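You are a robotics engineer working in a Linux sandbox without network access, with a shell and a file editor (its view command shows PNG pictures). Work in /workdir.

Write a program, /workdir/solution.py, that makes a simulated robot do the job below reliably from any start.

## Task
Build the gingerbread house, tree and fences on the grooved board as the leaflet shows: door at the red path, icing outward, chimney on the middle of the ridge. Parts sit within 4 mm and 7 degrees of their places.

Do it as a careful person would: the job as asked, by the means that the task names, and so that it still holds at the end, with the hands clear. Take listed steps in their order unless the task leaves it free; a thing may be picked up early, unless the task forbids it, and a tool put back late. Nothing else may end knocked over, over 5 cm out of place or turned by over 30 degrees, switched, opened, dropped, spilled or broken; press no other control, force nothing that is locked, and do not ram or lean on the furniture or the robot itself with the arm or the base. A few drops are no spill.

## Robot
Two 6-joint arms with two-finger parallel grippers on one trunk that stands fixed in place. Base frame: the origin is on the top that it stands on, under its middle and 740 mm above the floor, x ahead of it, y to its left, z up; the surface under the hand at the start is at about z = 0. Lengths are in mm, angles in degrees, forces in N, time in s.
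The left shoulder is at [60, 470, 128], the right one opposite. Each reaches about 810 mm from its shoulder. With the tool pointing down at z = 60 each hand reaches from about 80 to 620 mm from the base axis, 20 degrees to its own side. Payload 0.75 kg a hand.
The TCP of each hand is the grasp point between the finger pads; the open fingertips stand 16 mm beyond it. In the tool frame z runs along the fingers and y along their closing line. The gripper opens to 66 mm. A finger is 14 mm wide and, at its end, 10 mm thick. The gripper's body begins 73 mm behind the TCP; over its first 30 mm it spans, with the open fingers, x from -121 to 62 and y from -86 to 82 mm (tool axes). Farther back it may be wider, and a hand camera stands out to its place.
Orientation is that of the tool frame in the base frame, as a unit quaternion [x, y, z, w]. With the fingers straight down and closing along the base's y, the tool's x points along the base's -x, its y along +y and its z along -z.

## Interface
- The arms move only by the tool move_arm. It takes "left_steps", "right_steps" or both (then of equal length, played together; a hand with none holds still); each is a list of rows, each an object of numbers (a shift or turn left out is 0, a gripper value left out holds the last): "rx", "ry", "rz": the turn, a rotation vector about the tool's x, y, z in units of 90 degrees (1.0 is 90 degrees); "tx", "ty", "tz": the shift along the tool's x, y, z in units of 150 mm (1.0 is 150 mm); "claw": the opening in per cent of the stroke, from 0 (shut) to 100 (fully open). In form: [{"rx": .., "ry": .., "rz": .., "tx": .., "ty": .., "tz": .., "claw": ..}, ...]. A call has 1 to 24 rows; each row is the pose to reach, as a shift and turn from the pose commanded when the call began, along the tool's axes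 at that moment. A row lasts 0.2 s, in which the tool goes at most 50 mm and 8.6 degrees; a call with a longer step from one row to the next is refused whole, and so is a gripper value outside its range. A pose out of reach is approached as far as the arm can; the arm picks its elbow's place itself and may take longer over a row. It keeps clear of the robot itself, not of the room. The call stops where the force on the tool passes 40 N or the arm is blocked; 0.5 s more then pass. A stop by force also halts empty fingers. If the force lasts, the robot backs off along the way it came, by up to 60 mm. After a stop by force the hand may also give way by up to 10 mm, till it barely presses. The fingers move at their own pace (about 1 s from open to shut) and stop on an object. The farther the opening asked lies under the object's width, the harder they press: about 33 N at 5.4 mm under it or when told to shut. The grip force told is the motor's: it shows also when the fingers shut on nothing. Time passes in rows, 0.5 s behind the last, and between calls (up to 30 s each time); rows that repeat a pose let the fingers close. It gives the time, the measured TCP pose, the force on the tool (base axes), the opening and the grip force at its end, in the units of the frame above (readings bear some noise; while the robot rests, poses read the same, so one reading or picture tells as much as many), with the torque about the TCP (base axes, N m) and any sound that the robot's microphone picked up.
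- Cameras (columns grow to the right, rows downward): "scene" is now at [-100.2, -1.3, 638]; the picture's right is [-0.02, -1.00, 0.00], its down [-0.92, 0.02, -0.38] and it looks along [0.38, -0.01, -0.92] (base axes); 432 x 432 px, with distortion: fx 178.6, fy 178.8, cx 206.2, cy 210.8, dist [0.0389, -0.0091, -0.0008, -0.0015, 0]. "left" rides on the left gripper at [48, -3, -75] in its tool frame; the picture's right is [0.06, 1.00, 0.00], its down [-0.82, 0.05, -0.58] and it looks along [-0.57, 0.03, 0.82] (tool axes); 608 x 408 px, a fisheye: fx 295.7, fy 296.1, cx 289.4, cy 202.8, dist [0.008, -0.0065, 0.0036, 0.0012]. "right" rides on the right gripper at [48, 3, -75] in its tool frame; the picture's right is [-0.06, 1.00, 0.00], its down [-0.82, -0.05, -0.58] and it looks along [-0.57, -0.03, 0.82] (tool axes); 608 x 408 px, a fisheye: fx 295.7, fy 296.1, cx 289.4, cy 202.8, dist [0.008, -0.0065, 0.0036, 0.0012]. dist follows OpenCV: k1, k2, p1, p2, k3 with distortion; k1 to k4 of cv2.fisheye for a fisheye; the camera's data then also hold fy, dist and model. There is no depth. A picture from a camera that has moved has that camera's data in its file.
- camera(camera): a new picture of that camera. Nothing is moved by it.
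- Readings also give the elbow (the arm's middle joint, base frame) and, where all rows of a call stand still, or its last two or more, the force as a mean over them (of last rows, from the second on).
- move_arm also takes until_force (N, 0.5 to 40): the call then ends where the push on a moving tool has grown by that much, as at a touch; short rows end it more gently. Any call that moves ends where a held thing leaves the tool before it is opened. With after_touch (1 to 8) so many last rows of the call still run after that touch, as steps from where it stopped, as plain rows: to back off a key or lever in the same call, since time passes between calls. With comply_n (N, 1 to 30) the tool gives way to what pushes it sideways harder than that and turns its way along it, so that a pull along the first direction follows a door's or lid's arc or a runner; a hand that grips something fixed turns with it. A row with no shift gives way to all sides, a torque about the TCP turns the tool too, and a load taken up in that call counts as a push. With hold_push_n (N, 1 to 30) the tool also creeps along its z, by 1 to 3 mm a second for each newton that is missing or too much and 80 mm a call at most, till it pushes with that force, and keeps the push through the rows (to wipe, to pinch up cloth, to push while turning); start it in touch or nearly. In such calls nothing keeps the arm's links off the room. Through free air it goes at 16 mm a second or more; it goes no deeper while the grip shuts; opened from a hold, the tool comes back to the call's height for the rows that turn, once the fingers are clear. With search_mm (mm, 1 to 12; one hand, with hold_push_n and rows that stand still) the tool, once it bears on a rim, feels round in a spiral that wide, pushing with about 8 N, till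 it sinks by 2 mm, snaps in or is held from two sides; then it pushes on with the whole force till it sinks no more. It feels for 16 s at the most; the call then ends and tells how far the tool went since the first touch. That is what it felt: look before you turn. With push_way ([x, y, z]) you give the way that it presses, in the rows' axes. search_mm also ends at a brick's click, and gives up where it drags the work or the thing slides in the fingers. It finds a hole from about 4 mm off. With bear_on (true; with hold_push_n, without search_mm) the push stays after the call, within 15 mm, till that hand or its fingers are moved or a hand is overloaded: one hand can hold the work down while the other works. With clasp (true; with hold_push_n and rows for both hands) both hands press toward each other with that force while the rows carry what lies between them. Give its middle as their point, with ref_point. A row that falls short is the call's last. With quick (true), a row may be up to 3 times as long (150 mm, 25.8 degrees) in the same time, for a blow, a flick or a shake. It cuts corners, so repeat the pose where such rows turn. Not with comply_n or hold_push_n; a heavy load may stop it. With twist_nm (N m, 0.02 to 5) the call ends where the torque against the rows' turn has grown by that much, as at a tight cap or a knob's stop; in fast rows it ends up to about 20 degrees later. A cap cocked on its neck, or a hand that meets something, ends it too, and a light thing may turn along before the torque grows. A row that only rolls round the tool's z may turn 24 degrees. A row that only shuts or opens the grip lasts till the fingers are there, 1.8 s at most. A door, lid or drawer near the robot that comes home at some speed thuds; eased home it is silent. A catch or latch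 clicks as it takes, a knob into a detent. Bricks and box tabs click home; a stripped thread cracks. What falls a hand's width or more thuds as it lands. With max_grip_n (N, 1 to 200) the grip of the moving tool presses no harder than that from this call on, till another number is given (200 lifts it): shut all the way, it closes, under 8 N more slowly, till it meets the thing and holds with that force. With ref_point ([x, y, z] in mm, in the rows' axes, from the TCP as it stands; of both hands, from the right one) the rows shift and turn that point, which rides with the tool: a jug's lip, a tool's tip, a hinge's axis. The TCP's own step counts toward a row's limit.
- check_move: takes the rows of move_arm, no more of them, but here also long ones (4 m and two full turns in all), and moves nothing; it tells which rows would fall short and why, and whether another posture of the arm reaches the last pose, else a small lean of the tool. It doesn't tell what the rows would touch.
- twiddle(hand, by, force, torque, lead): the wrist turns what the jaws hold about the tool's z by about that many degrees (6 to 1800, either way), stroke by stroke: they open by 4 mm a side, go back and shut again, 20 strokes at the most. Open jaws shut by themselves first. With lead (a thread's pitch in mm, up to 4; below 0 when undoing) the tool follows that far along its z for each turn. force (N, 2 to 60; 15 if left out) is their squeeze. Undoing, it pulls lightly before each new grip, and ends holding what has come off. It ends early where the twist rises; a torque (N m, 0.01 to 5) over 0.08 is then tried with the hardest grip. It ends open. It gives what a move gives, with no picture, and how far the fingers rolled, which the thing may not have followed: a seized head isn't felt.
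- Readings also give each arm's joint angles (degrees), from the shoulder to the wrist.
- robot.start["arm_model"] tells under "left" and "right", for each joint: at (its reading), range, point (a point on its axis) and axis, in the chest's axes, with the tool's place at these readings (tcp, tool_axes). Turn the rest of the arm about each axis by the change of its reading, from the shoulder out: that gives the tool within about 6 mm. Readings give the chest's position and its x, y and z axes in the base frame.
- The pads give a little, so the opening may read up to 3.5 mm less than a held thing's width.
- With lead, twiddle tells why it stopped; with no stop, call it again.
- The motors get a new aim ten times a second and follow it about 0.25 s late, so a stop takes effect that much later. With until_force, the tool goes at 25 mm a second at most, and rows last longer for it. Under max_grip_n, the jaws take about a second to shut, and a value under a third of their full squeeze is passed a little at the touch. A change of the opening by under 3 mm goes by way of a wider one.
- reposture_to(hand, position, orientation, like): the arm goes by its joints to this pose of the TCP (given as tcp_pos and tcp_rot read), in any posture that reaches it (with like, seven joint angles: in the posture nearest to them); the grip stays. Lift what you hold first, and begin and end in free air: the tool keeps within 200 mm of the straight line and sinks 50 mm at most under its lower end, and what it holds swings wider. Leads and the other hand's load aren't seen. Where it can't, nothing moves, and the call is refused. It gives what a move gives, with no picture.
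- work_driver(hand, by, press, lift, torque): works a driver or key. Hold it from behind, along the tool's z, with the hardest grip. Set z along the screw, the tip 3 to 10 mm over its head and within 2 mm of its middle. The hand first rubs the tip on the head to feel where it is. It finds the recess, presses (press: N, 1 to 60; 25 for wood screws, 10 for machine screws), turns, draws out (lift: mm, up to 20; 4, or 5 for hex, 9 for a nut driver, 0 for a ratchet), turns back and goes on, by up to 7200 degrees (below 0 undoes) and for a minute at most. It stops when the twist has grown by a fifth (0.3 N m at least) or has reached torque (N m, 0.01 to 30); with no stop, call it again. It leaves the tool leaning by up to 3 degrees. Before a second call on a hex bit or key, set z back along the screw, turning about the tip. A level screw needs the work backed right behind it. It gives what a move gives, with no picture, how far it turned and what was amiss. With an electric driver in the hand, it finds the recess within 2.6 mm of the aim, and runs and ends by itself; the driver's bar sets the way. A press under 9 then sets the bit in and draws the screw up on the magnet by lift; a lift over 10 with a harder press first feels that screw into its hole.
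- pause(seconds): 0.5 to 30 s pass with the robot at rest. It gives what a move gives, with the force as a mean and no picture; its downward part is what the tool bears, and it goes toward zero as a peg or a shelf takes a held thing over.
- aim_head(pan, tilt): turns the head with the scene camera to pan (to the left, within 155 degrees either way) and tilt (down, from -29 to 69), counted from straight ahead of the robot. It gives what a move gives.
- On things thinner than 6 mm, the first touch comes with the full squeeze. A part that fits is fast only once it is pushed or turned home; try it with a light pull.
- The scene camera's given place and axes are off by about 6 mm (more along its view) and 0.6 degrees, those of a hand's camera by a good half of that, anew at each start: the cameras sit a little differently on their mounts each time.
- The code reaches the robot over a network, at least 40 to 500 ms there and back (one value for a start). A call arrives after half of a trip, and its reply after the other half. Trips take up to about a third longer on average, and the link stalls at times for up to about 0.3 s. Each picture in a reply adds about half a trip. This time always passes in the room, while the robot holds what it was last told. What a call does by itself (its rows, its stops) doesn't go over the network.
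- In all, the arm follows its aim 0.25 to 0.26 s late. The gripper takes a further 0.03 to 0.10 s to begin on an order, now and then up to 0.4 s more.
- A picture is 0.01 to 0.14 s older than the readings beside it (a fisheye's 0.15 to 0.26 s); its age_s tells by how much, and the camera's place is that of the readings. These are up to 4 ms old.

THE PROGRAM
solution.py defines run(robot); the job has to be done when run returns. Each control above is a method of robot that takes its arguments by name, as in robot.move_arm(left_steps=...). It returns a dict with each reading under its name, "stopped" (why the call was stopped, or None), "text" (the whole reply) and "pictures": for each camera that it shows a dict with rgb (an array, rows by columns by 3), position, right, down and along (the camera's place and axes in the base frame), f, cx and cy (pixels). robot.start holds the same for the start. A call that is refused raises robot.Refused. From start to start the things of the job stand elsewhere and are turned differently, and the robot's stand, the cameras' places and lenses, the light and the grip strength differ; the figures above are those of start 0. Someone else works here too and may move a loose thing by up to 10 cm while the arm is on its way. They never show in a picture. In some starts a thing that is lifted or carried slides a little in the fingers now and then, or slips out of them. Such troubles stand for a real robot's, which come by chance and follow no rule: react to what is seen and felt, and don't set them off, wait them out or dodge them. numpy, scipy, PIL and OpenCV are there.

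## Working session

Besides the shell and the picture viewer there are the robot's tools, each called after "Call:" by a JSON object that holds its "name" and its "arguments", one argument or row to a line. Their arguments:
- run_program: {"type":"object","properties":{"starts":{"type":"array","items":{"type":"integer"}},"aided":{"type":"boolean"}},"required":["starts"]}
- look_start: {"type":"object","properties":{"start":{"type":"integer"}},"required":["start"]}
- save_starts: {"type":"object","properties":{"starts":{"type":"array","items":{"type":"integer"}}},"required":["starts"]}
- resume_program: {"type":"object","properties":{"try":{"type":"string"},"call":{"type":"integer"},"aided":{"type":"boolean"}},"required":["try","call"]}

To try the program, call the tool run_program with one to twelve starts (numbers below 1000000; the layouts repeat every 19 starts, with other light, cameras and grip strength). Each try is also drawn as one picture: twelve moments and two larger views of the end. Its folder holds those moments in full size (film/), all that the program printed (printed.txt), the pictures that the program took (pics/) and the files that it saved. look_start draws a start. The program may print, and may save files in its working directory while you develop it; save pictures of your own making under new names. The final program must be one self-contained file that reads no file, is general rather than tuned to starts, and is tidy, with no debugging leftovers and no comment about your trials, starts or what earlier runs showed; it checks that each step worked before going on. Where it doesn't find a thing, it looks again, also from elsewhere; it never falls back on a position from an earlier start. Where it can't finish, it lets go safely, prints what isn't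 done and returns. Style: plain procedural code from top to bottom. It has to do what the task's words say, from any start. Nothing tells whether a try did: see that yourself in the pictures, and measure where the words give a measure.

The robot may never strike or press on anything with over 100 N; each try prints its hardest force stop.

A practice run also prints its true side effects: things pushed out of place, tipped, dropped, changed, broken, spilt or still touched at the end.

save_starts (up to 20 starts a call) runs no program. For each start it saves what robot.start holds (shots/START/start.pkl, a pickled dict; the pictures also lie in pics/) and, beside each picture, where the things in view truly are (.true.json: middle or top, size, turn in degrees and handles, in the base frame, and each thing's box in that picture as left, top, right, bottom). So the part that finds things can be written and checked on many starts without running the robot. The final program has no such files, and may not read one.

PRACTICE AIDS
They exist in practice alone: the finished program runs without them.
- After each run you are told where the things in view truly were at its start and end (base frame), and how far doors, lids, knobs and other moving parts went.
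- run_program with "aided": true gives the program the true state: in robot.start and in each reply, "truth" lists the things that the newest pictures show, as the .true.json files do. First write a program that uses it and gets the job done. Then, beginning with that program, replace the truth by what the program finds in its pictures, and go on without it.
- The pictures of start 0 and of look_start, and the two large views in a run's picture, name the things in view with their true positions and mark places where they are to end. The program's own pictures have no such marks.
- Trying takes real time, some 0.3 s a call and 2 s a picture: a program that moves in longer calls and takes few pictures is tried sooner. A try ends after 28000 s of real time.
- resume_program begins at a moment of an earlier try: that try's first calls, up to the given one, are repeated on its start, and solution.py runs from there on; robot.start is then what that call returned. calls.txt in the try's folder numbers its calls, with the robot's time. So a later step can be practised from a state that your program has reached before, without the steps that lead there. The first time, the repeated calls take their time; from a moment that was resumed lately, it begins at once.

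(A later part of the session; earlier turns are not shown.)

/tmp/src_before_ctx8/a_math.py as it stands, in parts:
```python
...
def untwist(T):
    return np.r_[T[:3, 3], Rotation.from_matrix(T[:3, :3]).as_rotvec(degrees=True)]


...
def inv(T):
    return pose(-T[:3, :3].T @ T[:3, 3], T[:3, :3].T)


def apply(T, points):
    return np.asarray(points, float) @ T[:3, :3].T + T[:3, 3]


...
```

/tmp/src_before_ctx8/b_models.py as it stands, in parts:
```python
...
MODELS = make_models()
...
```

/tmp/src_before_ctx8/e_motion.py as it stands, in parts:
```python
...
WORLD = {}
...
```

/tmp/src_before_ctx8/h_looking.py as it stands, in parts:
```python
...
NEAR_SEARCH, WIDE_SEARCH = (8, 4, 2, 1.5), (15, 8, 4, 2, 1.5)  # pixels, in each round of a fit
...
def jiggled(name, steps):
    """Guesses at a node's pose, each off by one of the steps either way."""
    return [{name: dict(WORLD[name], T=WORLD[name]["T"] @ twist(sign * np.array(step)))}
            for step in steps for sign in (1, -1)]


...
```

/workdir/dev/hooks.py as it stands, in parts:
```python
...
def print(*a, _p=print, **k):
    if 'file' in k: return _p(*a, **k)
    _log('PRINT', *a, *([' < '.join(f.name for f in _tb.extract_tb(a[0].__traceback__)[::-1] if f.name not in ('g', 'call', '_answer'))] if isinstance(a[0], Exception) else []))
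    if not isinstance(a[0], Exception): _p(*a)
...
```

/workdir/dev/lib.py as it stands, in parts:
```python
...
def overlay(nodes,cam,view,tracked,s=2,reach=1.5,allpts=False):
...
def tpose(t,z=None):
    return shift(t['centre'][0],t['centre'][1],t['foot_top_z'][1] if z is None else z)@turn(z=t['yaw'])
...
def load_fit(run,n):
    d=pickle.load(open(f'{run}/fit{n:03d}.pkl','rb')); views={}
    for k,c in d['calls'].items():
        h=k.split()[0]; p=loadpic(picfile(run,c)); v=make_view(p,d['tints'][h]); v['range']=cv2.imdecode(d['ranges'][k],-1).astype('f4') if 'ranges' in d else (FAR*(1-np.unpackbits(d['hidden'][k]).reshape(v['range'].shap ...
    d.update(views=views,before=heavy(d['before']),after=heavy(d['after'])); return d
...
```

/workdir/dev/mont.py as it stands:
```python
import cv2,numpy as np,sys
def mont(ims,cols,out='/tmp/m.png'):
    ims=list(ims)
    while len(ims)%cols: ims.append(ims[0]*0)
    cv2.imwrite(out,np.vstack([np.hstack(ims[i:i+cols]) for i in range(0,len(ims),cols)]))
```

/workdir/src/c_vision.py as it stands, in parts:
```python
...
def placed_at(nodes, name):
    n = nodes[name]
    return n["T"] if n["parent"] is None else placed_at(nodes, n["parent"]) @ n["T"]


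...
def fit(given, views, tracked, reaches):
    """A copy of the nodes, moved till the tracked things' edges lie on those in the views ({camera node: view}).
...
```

View /tmp/m.png

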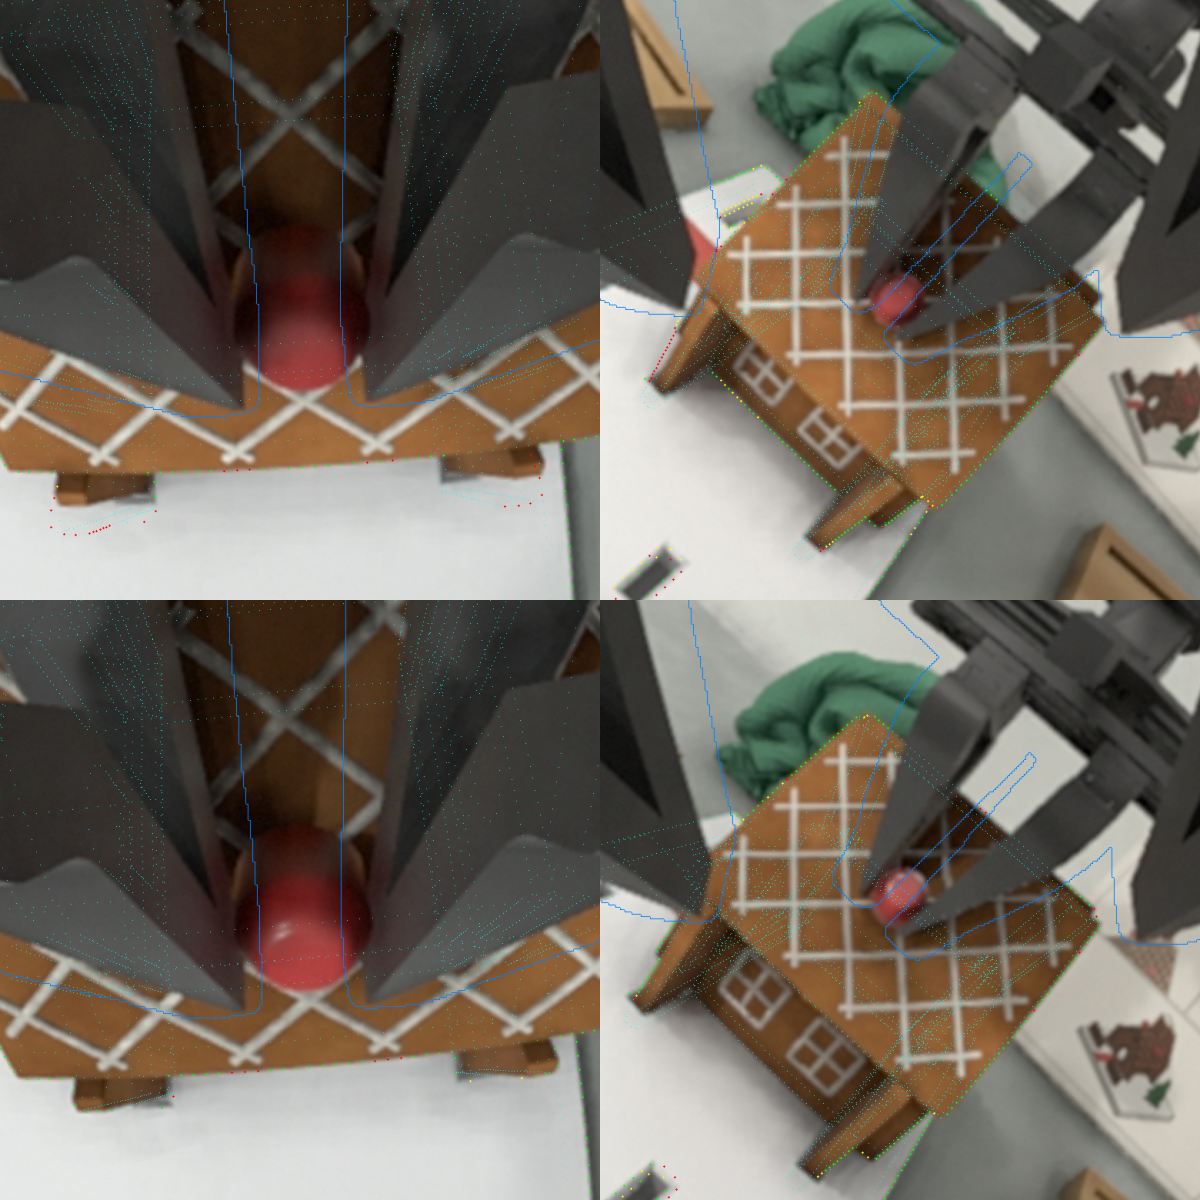

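```bash
cd /workdir; cat > /tmp/t.py <<'E'
exec(open('/workdir/dev/lib.py').read())
r='runs/026_start115'
H=dict(pickle.load(open(r+'/truths.pkl','rb')))
for k in (78,79,80,81,84,95,97,98):
    d=load_fit(r,k); WORLD.clear(); WORLD.update(d['before']); tr=d['tracked']
    t=[t for t in d['truth'] if 'panel' in t['name']]; B=tpose([t for t in d['truth'] if 'board' in t['name']][0]); t=min(t,key=lambda t:t['centre'][0])
    true=apply(inv(B),t['centre'])
    for g,R in [({},NEAR_SEARCH),({},WIDE_SEARCH)]+[(g,NEAR_SEARCH) for g in jiggled('board spot',[(4,0,0,0,0,0)]) if k in (80,81)]:
        n=fit({**WORLD,**g},d['views'],tr,R)
        est=apply(inv(placed_at(n,'board'))@placed_at(n,'second roof'),MODELS['roof']['box'].mean(0))
        print(k,len(R),bool(g),'err',(est-true).round(1),' '.join('%d/%d'%(n[k]['matched'],n[k]['shown']) for k in tr), untwist(n['board spot']['T'])[2:5], 'eye',apply(inv(placed_at(n,'board')),placed_at(n,'left eye')[:3,3]).round())
E
python3 /tmp/t.py
```

```text
78 4 False err [ 0.1  0.4 -0.4] 147/164 265/287 35/36 21/21 40/53 67/69 68/104 [-1.02  0.28  0.39] eye [198.  40. 231.]
78 5 False err [ 0.   0.4 -0.4] 147/164 266/287 34/36 22/23 39/50 67/69 67/103 [-1.02  0.28  0.38] eye [198.  40. 231.]
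79 4 False err [-5.2  0.6 -2.2] 159/169 179/190 16/22 16/23 0/0 86/96 0/0 [ 0.82  0.09 -0.22] eye [193.  43. 232.]
79 5 False err [-5.   0.6 -2.2] 158/168 180/192 16/22 16/22 0/0 87/96 0/0 [ 0.8   0.1  -0.21] eye [193.  43. 232.]
80 4 False err [-5.6  0.5 -1.5] 122/131 163/180 12/19 14/20 0/0 46/51 0/0 [ 0.52  0.06 -0.11] eye [192.  44. 232.]
80 5 False err [-5.6  0.6 -1.5] 122/132 163/179 11/19 14/20 0/0 46/51 0/0 [ 0.52  0.04 -0.1 ] eye [192.  44. 231.]
80 4 True err [-5.4  0.5 -1.5] 121/132 163/181 12/18 14/20 0/0 46/50 0/0 [ 0.52  0.07 -0.12] eye [193.  44. 231.]
80 4 True err [-5.8  0.5 -1.5] 122/132 164/181 12/19 14/20 0/0 46/51 0/0 [ 0.47  0.05 -0.07] eye [192.  44. 232.]
81 4 False err [-4.2  0.2 -1.8] 116/129 159/190 3/27 14/22 0/0 43/48 11/13 [ 0.45  0.26 -0.14] eye [193.  43. 232.]
81 5 False err [-6.   0.3 -1.8] 115/128 169/192 3/26 13/22 0/0 43/48 11/11 [ 0.48  0.19 -0.18] eye [191.  44. 232.]
81 4 True err [-1.4 -0.2 -1.4] 117/130 181/197 15/20 15/20 0/0 24/25 11/13 [0.22 0.36 0.03] eye [196.  42. 232.]
81 4 True err [-6.8  0.4 -1.7] 113/127 168/189 2/30 13/22 0/0 44/49 11/11 [ 0.38  0.18 -0.12] eye [191.  44. 232.]
84 4 False err [-6.5  0.5 -1.3] 117/130 163/186 14/22 13/21 0/0 45/48 9/9 [ 0.57  0.33 -0.11] eye [191.  44. 232.]
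84 5 False err [-6.6  0.5 -1.3] 118/129 164/186 14/22 13/21 0/0 45/48 9/9 [ 0.57  0.33 -0.11] eye [191.  44. 232.]
95 4 False err [-1.   0.7 -0.4] 129/150 222/240 30/30 16/16 9/18 32/38 76/101 [-0.91  0.19  0.2 ] eye [217.  46. 188.]
95 5 False err [-1.   0.7 -0.4] 129/150 222/240 30/30 16/16 9/18 32/38 74/101 [-0.9   0.19  0.2 ] eye [217.  46. 188.]
97 4 False err [-1.5  0.3 -1. ] 126/137 166/183 14/14 14/14 0/0 25/25 0/0 [0.18 0.4  0.05] eye [218.  47. 189.]
97 5 False err [-7.8  0.8 -1.1] 126/137 160/184 2/25 10/18 0/0 17/29 0/0 [0.21 0.28 0.02] eye [211.  47. 189.]
98 4 False err [-1.7 -0.6 -0.2] 108/122 165/183 15/15 15/15 0/0 23/23 11/15 [-0.36  0.39  0.02] eye [218.  47. 189.]
98 5 False err [-1.8 -0.6 -0.2] 109/122 163/184 11/18 15/15 0/0 24/24 11/15 [-0.31  0.35 -0.  ] eye [218.  47. 189.]
```

```bash
cd /workdir; rm -f /tmp/m.png; cat > /tmp/t.py <<'E'
exec(open('/workdir/dev/lib.py').read())
r='runs/026_start115'
ims=[]
for k,w in ((79,'before'),(79,'after'),(80,'after')):
    d=load_fit(r,k); im=overlay(d[w],'right eye',d['views']['right eye'],d['tracked'],s=3.5); H,W=im.shape[:2]
    ims.append(im[int(H*.55):int(H*.92),int(W*.2):int(W*.85)])
mont(ims,1)
E
python3 /tmp/t.py
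```

```text
(no output)
```

View /tmp/m.png

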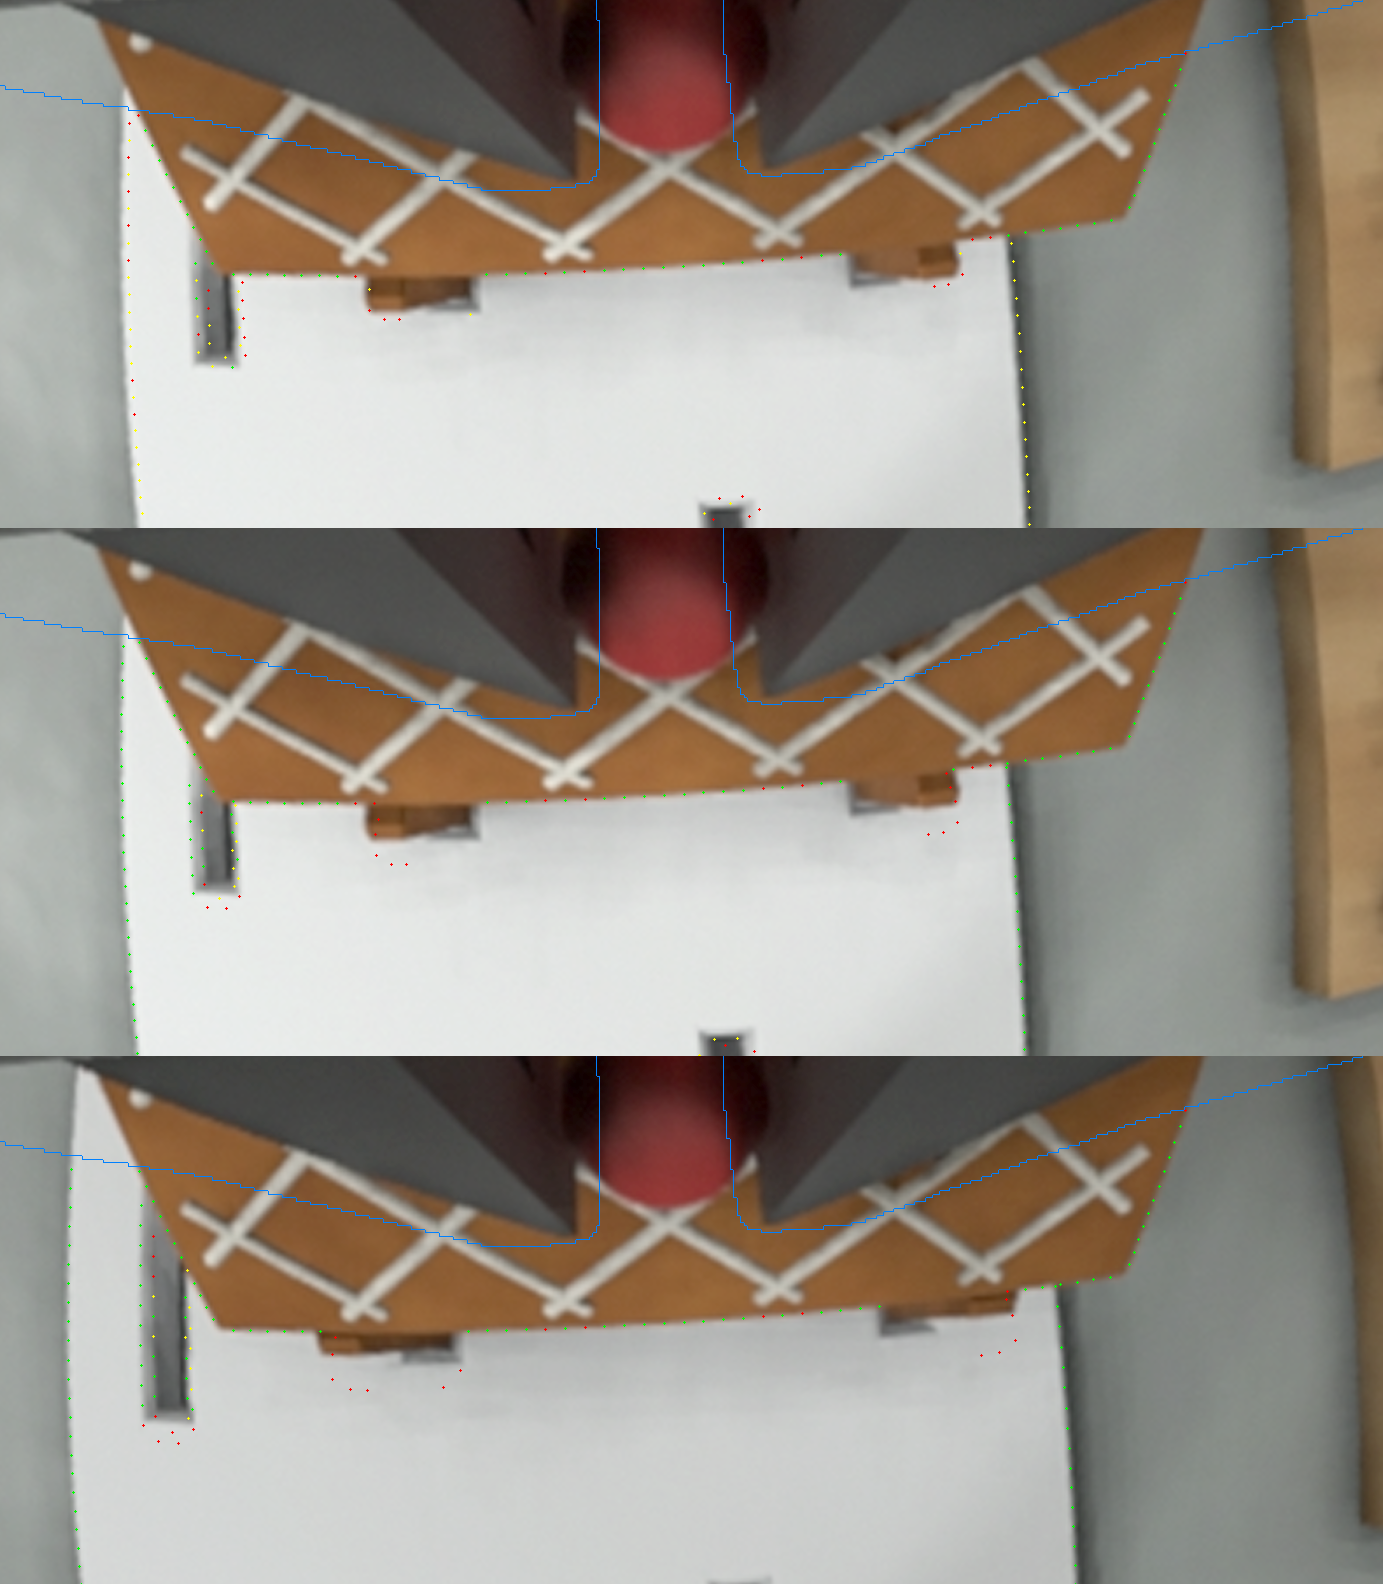

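```bash
cd /workdir && wc -l src/*.py solution.py && cat src/a_math.py src/b_models.py
```

```text
   118 src/a_math.py
   207 src/b_models.py
   329 src/c_vision.py
   107 src/d_arms.py
   162 src/e_motion.py
   374 src/f_planning.py
    54 src/g_kit.py
   215 src/h_looking.py
   497 src/i_job.py
  2166 solution.py
  4229 total
"""Builds the gingerbread house, the tree and the fences on the grooved board.

Every thing is a small prism model whose pose is fitted to the edges in the hand cameras' pictures. The board
also serves to calibrate the soft arms. One hand carries a part while the other watches it go in.
Lengths are in mm, angles in degrees; poses are 4 x 4 matrices.
"""
import collections
import contextlib
import functools
import itertools

import cv2
import numpy as np
from scipy.ndimage import map_coordinates
from scipy.optimize import least_squares
from scipy.sparse.csgraph import dijkstra
from scipy.spatial.transform import Rotation


class Trouble(Exception):
    """A step did not work."""


class Unseen(Trouble):
    """A thing was not seen where it was sought."""


# ---------------------------------------------------------------- poses and cameras


def pose(p=(0, 0, 0), R=np.eye(3)):
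    T = np.eye(4)
    T[:3, :3], T[:3, 3] = R, p
    return T


def twist(v):
    """The pose of a shift v[:3] and a rotation vector v[3:]."""
    return pose(v[:3], cv2.Rodrigues(np.radians(np.array(v[3:], float)))[0])


def untwist(T):
    return np.r_[T[:3, 3], Rotation.from_matrix(T[:3, :3]).as_rotvec(degrees=True)]


def shift(x=0.0, y=0.0, z=0.0):
    return pose((x, y, z))


def turn(x=0.0, y=0.0, z=0.0):
    return twist((0, 0, 0, x, y, z))


def inv(T):
    return pose(-T[:3, :3].T @ T[:3, 3], T[:3, :3].T)


def apply(T, points):
    return np.asarray(points, float) @ T[:3, :3].T + T[:3, 3]


def unit(v):
    return v / (np.linalg.norm(v, axis=-1, keepdims=True) + 1e-12)


def length(v):
    return np.linalg.norm(v, axis=-1)


def cross(a, b):
    return a[..., [1, 2, 0]] * b[..., [2, 0, 1]] - a[..., [2, 0, 1]] * b[..., [1, 2, 0]]


def gap(A, B):
    """Distance and angle between two poses."""
    v = untwist(inv(A) @ B)
    return np.linalg.norm(v[:3]), np.linalg.norm(v[3:])


def heading(T):
    return np.degrees(np.arctan2(T[1, 0], T[0, 0]))


def frame(p, columns):
    u, _, v = np.linalg.svd(np.array(columns, float).T)
    return pose(p, u @ v)


def camera_pose(pic):
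    return frame(pic["position"], (pic["right"], pic["down"], pic["along"]))


def project(pic, X):
    """Pixels of points given in the camera's frame."""
    k = pic["dist"]
    if pic["model"] == "fisheye":
        r = np.hypot(X[..., 0], X[..., 1]) + 1e-9
        t = np.minimum(np.arctan2(r, X[..., 2]), 1.5)
        s = t * (1 + t ** 2 * (k[0] + t ** 2 * (k[1] + t ** 2 * (k[2] + t ** 2 * k[3])))) / r
        x, y = X[..., 0] * s, X[..., 1] * s
    else:
        x0, y0 = (np.clip(X[..., i] / np.maximum(X[..., 2], 1), -1.6, 1.6) for i in (0, 1))
        r2 = x0 ** 2 + y0 ** 2
        s = 1 + r2 * (k[0] + r2 * (k[1] + r2 * k[4]))
        x = x0 * s + 2 * k[2] * x0 * y0 + k[3] * (r2 + 2 * x0 ** 2)
        y = y0 * s + 2 * k[3] * x0 * y0 + k[2] * (r2 + 2 * y0 ** 2)
    return np.stack([pic["f"] * x + pic["cx"], pic["fy"] * y + pic["cy"]], -1)


def pixel_rays(pic, uv):
    """Unit rays through pixels, in the camera's frame."""
    x, y, k = (uv[..., 0] - pic["cx"]) / pic["f"], (uv[..., 1] - pic["cy"]) / pic["fy"], pic["dist"]
    terms = k if pic["model"] == "fisheye" else (k[0], k[1], k[4], 0)
    t = d = np.hypot(x, y) + 1e-9
    for _ in range(4):
        t = d / (1 + t ** 2 * (terms[0] + t ** 2 * (terms[1] + t ** 2 * (terms[2] + t ** 2 * terms[3]))))
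    t = t if pic["model"] == "fisheye" else np.arctan(t)
    return np.stack([np.sin(t) * x / d, np.sin(t) * y / d, np.cos(t)], -1)
# ---------------------------------------------------------------- models
# A plate's frame has its origin in the middle of the lower edge, z up and the icing toward -y.

KINDS = ("ginger", "green", "wood", "cloth", "icing", "red", "white", "groove", "chamfer", "iced", "plain")
THICK = 7.0
UPRIGHT = turn(x=90)
GROOVES = ((-40, -20, 72.7), (-40, 70, 72.7), (-100, -76, 25.7), (20, -76, 25.7), (92, 35, 12.7))
GROOVE_HALF, CHAMFER = 3.85, 2.0
SLOPE = 51.3
HALF_OUTLINES = {
    "gable": [(70.5, 0), (72, 1.5), (72, 68.7), (69, 70.7), (60.4, 63.5), (46.1, 81.3), (46.1, 41.7), (37.9, 41.7),
              (37.9, 83.5), (35.9, 85.3), (35.9, 94.1), (0, 138.9)],
    "wall": [(38.9, 0), (40.9, 2), (40.9, 28), (49.1, 28), (49.1, 2), (51.1, 0), (62.5, 0), (62.5, 55.8)],
    "roof": [(62, 0), (62, 92.8)],
    "fence": [(23.5, 0), (25, 1.5), (25, 14), (34, 14), (34, 42), (27, 48.8), (20, 42), (20, 35.8), (16, 35.8),
              (16, 42), (9, 48.8), (2, 42), (2, 35.8)],
    "lower": [(10.5, 0), (12, 1.5), (12, 22), (32, 22), (17, 46), (26, 46), (12, 70.2), (6.1, 70.2), (4.1, 68.2),
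              (4.1, 45)],
    "upper": [(4.1, 30.7), (4.1, 2), (6.1, 0), (12, 0), (12, 8), (32, 8), (17, 32), (26, 32), (12, 56.2), (18, 56.2),
              (0, 86)],
    "chimney": [(0, 22), (17.4, 0), (18, 0), (18, 48.7)],
}
DOOR = [(-13.5, 15.3), (13.5, 15.3)] + [(13.5 * np.cos(a), 43.5 + 13.5 * np.sin(a)) for a in np.linspace(0, np.pi, 9)]
PAGE = shift(y=-97) @ turn(x=63.2)  # the leaflet's printed side, and the middles of the dark pictures on it
PICTURES = np.array([(-60, 235), (38, 235), (138, 233), (-152, 120), (-58, 143), (38, 143), (132, 140), (-107, 62), (83, 60)])
KNOB_AT, KNOB_RADIUS, KNOB_HEIGHT = 46.5, 9.0, 18.0


def mirrored(half):
    return list(half) + [(-x, z) for x, z in half[::-1] if x]


def rectangle(x0, x1, y0, y1):
    return [(x0, y0), (x1, y0), (x1, y1), (x0, y1)]


def circle(radius, y=0.0):
    return [(radius * np.cos(a), y + radius * np.sin(a)) for a in np.arange(12) * np.pi / 6]


def prism(outline, z0, z1, colour, at=np.eye(4), hole=None, tracked=True):
    """An anticlockwise outline in the x-y plane of the frame `at`, drawn out from z0 to z1."""
    loops = [np.array(outline, float)] + ([np.array(hole, float)[::-1]] if hole else [])
    a, b = np.vstack(loops), np.vstack([np.roll(loop, -1, 0) for loop in loops])
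    return dict(loops=loops, a=a, b=b, low=np.r_[a.min(0), z0], high=np.r_[a.max(0), z1], at=at, colour=colour,
                tracked=tracked)


def edge_samples(a, b, face, side, kind, spacing):
    """Rows of point, direction, the normals of the two faces that meet there, and the kind of edge."""
    a, b = np.array(a, float), np.array(b, float)
    span, way = length(b - a) - 2, unit(b - a)
    count = max(1, int(span / spacing)) * (span > 1.5)
    return [np.r_[a + way * (1 + (i + 0.5) * span / count), way, face, side, KINDS.index(kind)] for i in range(count)]


def prism_edges(pr, spacing):
    rows, z0, z1 = [], pr["low"][2], pr["high"][2]
    for loop in pr["loops"]:
        ways = unit(np.roll(loop, -1, 0) - loop)
        normals = np.c_[ways[:, 1], -ways[:, 0], np.zeros(len(loop))]
        for i, (a, b) in enumerate(zip(loop, np.roll(loop, -1, 0))):
            rows += edge_samples((*a, z1), (*b, z1), (0, 0, 1), normals[i], pr["colour"], spacing)
            rows += edge_samples((*a, z0), (*b, z0), (0, 0, -1), normals[i], pr["colour"], spacing)
            if np.cross(normals[i - 1], normals[i])[2] > 0:
                rows += edge_samples((*a, z0), (*a, z1), normals[i - 1], normals[i], pr["colour"], spacing)
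    rows = np.array(rows)
    rows[:, :3] = apply(pr["at"], rows[:, :3])
    for i in (3, 6, 9):
        rows[:, i:i + 3] = rows[:, i:i + 3] @ pr["at"][:3, :3].T
    return rows


def inside_outline(pr, xy):
    a, b, x, y = pr["a"], pr["b"], xy[:, :1], xy[:, 1:2]
    spans = (a[:, 1] > y) != (b[:, 1] > y)
    cut = a[:, 0] + (y - a[:, 1]) * (b[:, 0] - a[:, 0]) / (b[:, 1] - a[:, 1] + 1e-12)
    return (spans & (x < cut)).sum(1) % 2 == 1


def surface_points(pr, spacing):
    rim = np.vstack([np.linspace(a, b, int(length(b - a) / spacing) + 1, endpoint=False)
                     for a, b in zip(pr["a"], pr["b"])])
    x, y, z = (np.linspace(a, b, int((b - a) / spacing / 2) + 2) for a, b in zip(pr["low"], pr["high"]))
    face = np.array(list(itertools.product(x, y)))
    layers = [(rim, level) for level in z] + [(face[inside_outline(pr, face)], level) for level in z[[0, -1]]]
    return apply(pr["at"], np.vstack([np.c_[xy, np.full(len(xy), level)] for xy, level in layers]))


def model(prisms, spacing=2.5, marks=(), paint=(), trim=()):
    """A thing's prisms, the samples of its edges that are sought in pictures, and points on its surface.

    Paint only gives a colour, and trim only hides what lies behind it.
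    """
    edges = [prism_edges(pr, spacing) for pr in prisms if pr["tracked"]] + ([np.array(marks)] if marks else [])
    points = np.vstack([surface_points(pr, 1.6 * spacing) for pr in prisms])
    return dict(prisms=[*prisms, *trim], paint=list(paint), edges=np.vstack(edges), points=points,
                box=np.array([points.min(0), points.max(0)]))


def plate(name, colour="ginger", hole=None, extra=(), trim=()):
    slab = prism(mirrored(HALF_OUTLINES[name]), -THICK / 2, THICK / 2, colour, UPRIGHT, hole)
    return model([slab, *extra], trim=trim)


def board_model():
    marks, up = [], np.array([0, 0, 1.0])

    def ring(corners, z, kind):
        for a, b in zip(corners, corners[1:] + corners[:1]):
            out = unit(np.array([b[1] - a[1], a[0] - b[0], 0.0]))
            sloped = unit(up - out)
            face, side = {"red": (up, out), "chamfer": (up, sloped), "groove": (sloped, -out)}[kind]
            marks.extend(edge_samples((*a, z), (*b, z), face, side, kind, 4))

    path = rectangle(-55, -25, -99, -27)
    ring(path, 0.2, "red")
    for x, y, half in GROOVES:
        ring(rectangle(x - half, x + half, y - GROOVE_HALF, y + GROOVE_HALF), -CHAMFER, "groove")
        w, h = half + CHAMFER, GROOVE_HALF + CHAMFER
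        ring(rectangle(x - w, x + w, y - h, y + h), 0, "chamfer")
    return model([prism(rectangle(-140, 140, -100, 100), -20, 0, "white")], 4, marks, [prism(path, 0, 0.2, "red")])


def make_models():
    knob = prism(circle(KNOB_RADIUS, KNOB_AT), THICK / 2, THICK / 2 + KNOB_HEIGHT, "red", UPRIGHT, tracked=False)
    stack = prism(mirrored(HALF_OUTLINES["chimney"]), -10.8, 10.8, "ginger", UPRIGHT)
    lattice = prism(rectangle(-57, 57, 5, 87), THICK / 2, THICK / 2 + 2.3, "iced", UPRIGHT)
    cap = prism(rectangle(-19, 19, -11.8, 11.8), 49.2, 52.6, "icing")
    return {
        "board": board_model(),
        "wall rack": model([prism(rectangle(-85, 85, -105, 105), -18, 0, "wood")], 4),
        "roof rack": model([prism(rectangle(-100, 100, -105, 105), -18, 0, "wood")], 4),
        "door gable": plate("gable", hole=DOOR), "window gable": plate("gable", hole=circle(11.5, 50)),
        "wall": plate("wall"), "roof": plate("roof", extra=[knob], trim=[lattice]), "fence": plate("fence"),
        "lower tree": plate("lower", "green"), "upper tree": plate("upper", "green"),
        "chimney": model([stack, cap], 2),
        "leaflet": model([prism([(-97, 0), (97, 0), (37, 265)], -210, 210, "plain", turn(z=90) @ UPRIGHT)], 7,
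                         paint=[prism(circle(42), 0, 4, "iced", PAGE @ shift(*spot)) for spot in PICTURES]),
        "heap": model([prism(circle(100), 0, 60, "cloth"), prism(circle(60), 60, 135, "cloth")], 9),
    }


MODELS = make_models()


def cast(pr, T, eye, rays):
    """How far each ray from `eye` goes to a prism of a thing at T (inf where it misses)."""
    back = inv(T @ pr["at"])
    o, d = apply(back, eye), rays @ back[:3, :3].T + 1e-9
    t0, t1 = (pr["low"] - o) / d, (pr["high"] - o) / d
    near, far = np.minimum(t0, t1), np.maximum(t0, t1)
    result = np.full(len(rays), np.inf)
    m = np.flatnonzero(np.maximum(near.max(1), 0) < far.min(1))
    if len(m):
        d, enter, leave = d[m], near[m, 2], far[m, 2]
        on_cap = inside_outline(pr, o[:2] + d[:, :2] * enter[:, None]) & (enter > 0)
        e, w = pr["b"] - pr["a"], pr["a"] - o[:2]
        det = d[:, :1] * e[:, 1] - d[:, 1:2] * e[:, 0] + 1e-12
        t = (w[:, 0] * e[:, 1] - w[:, 1] * e[:, 0]) / det
        s = (w[:, 0] * d[:, 1:2] - w[:, 1] * d[:, :1]) / det
        t[(s < 0) | (s > 1) | (t < np.maximum(enter, 0)[:, None]) | (t > leave[:, None])] = np.inf
        result[m] = np.where(on_cap, enter, t.min(1))
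    return result


def first_hits(things, eye, rays, painted=False):
    """Depth and colour index of what each ray meets first, among (model, pose) pairs."""
    depth, colour = np.full(len(rays), np.inf), np.full(len(rays), -1)
    for shape, T in things:
        for pr in shape["prisms"] + shape["paint"] * painted:
            t = cast(pr, T, eye, rays)
            colour[t < depth] = KINDS.index(pr["colour"])
            depth = np.minimum(depth, t)
    return depth, colour


# A finger's half width and thickness along the tool's z, and the boxes of the hand's body, in the tool's frame.
FINGER_Z = np.array([-73, -62, -50, -40, -30, -20, -10, 0, 8, 16.0])
FINGER_WIDE = np.array([20, 27, 28, 24, 20.3, 16.5, 13.8, 11, 8.8, 6.5])
FINGER_THICK = np.array([27, 27, 27, 26, 23.5, 20, 16, 12, 10, 8.0])
BODY = np.array([((-22, -86, -103), (22, 86, -73)), ((-36, -38, -215), (34, 38, -78)),
                 ((-121, -23, -147), (-36, 23, -87)), ((34, -12, -90), (62, 12, -61))], float)


def corners(box):
    return np.array(list(itertools.product(*np.transpose(box))))


def finger_boxes(opening):
    """Both fingers as stacks of eight-cornered slices, in the tool's frame."""
    return [np.array([(sx * FINGER_WIDE[k], side * (opening / 2 + out * FINGER_THICK[k]), FINGER_Z[k])
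                      for k in (i, i + 1) for sx in (-1, 1) for out in (0, 1)])
            for side in (-1, 1) for i in range(len(FINGER_Z) - 1)]


def box_distance(box, P):
    return length(np.maximum(np.maximum(box[0] - P, P - box[1]), 0))


def hand_distance(P, opening):
    """How far points, given in the tool's frame, lie from the fingers and the body of the hand."""
    x, y, z = abs(P[:, 0]), abs(P[:, 1]) - opening / 2, P[:, 2]
    outside = np.c_[0.95 * (x - np.interp(z, FINGER_Z, FINGER_WIDE)),
                    np.maximum(-y, 0.95 * (y - np.interp(z, FINGER_Z, FINGER_THICK))),
                    np.maximum(z - FINGER_Z[-1], FINGER_Z[0] - z)]
    return np.min([length(np.maximum(outside, 0))] + [box_distance(box, P) for box in BODY], 0)
```

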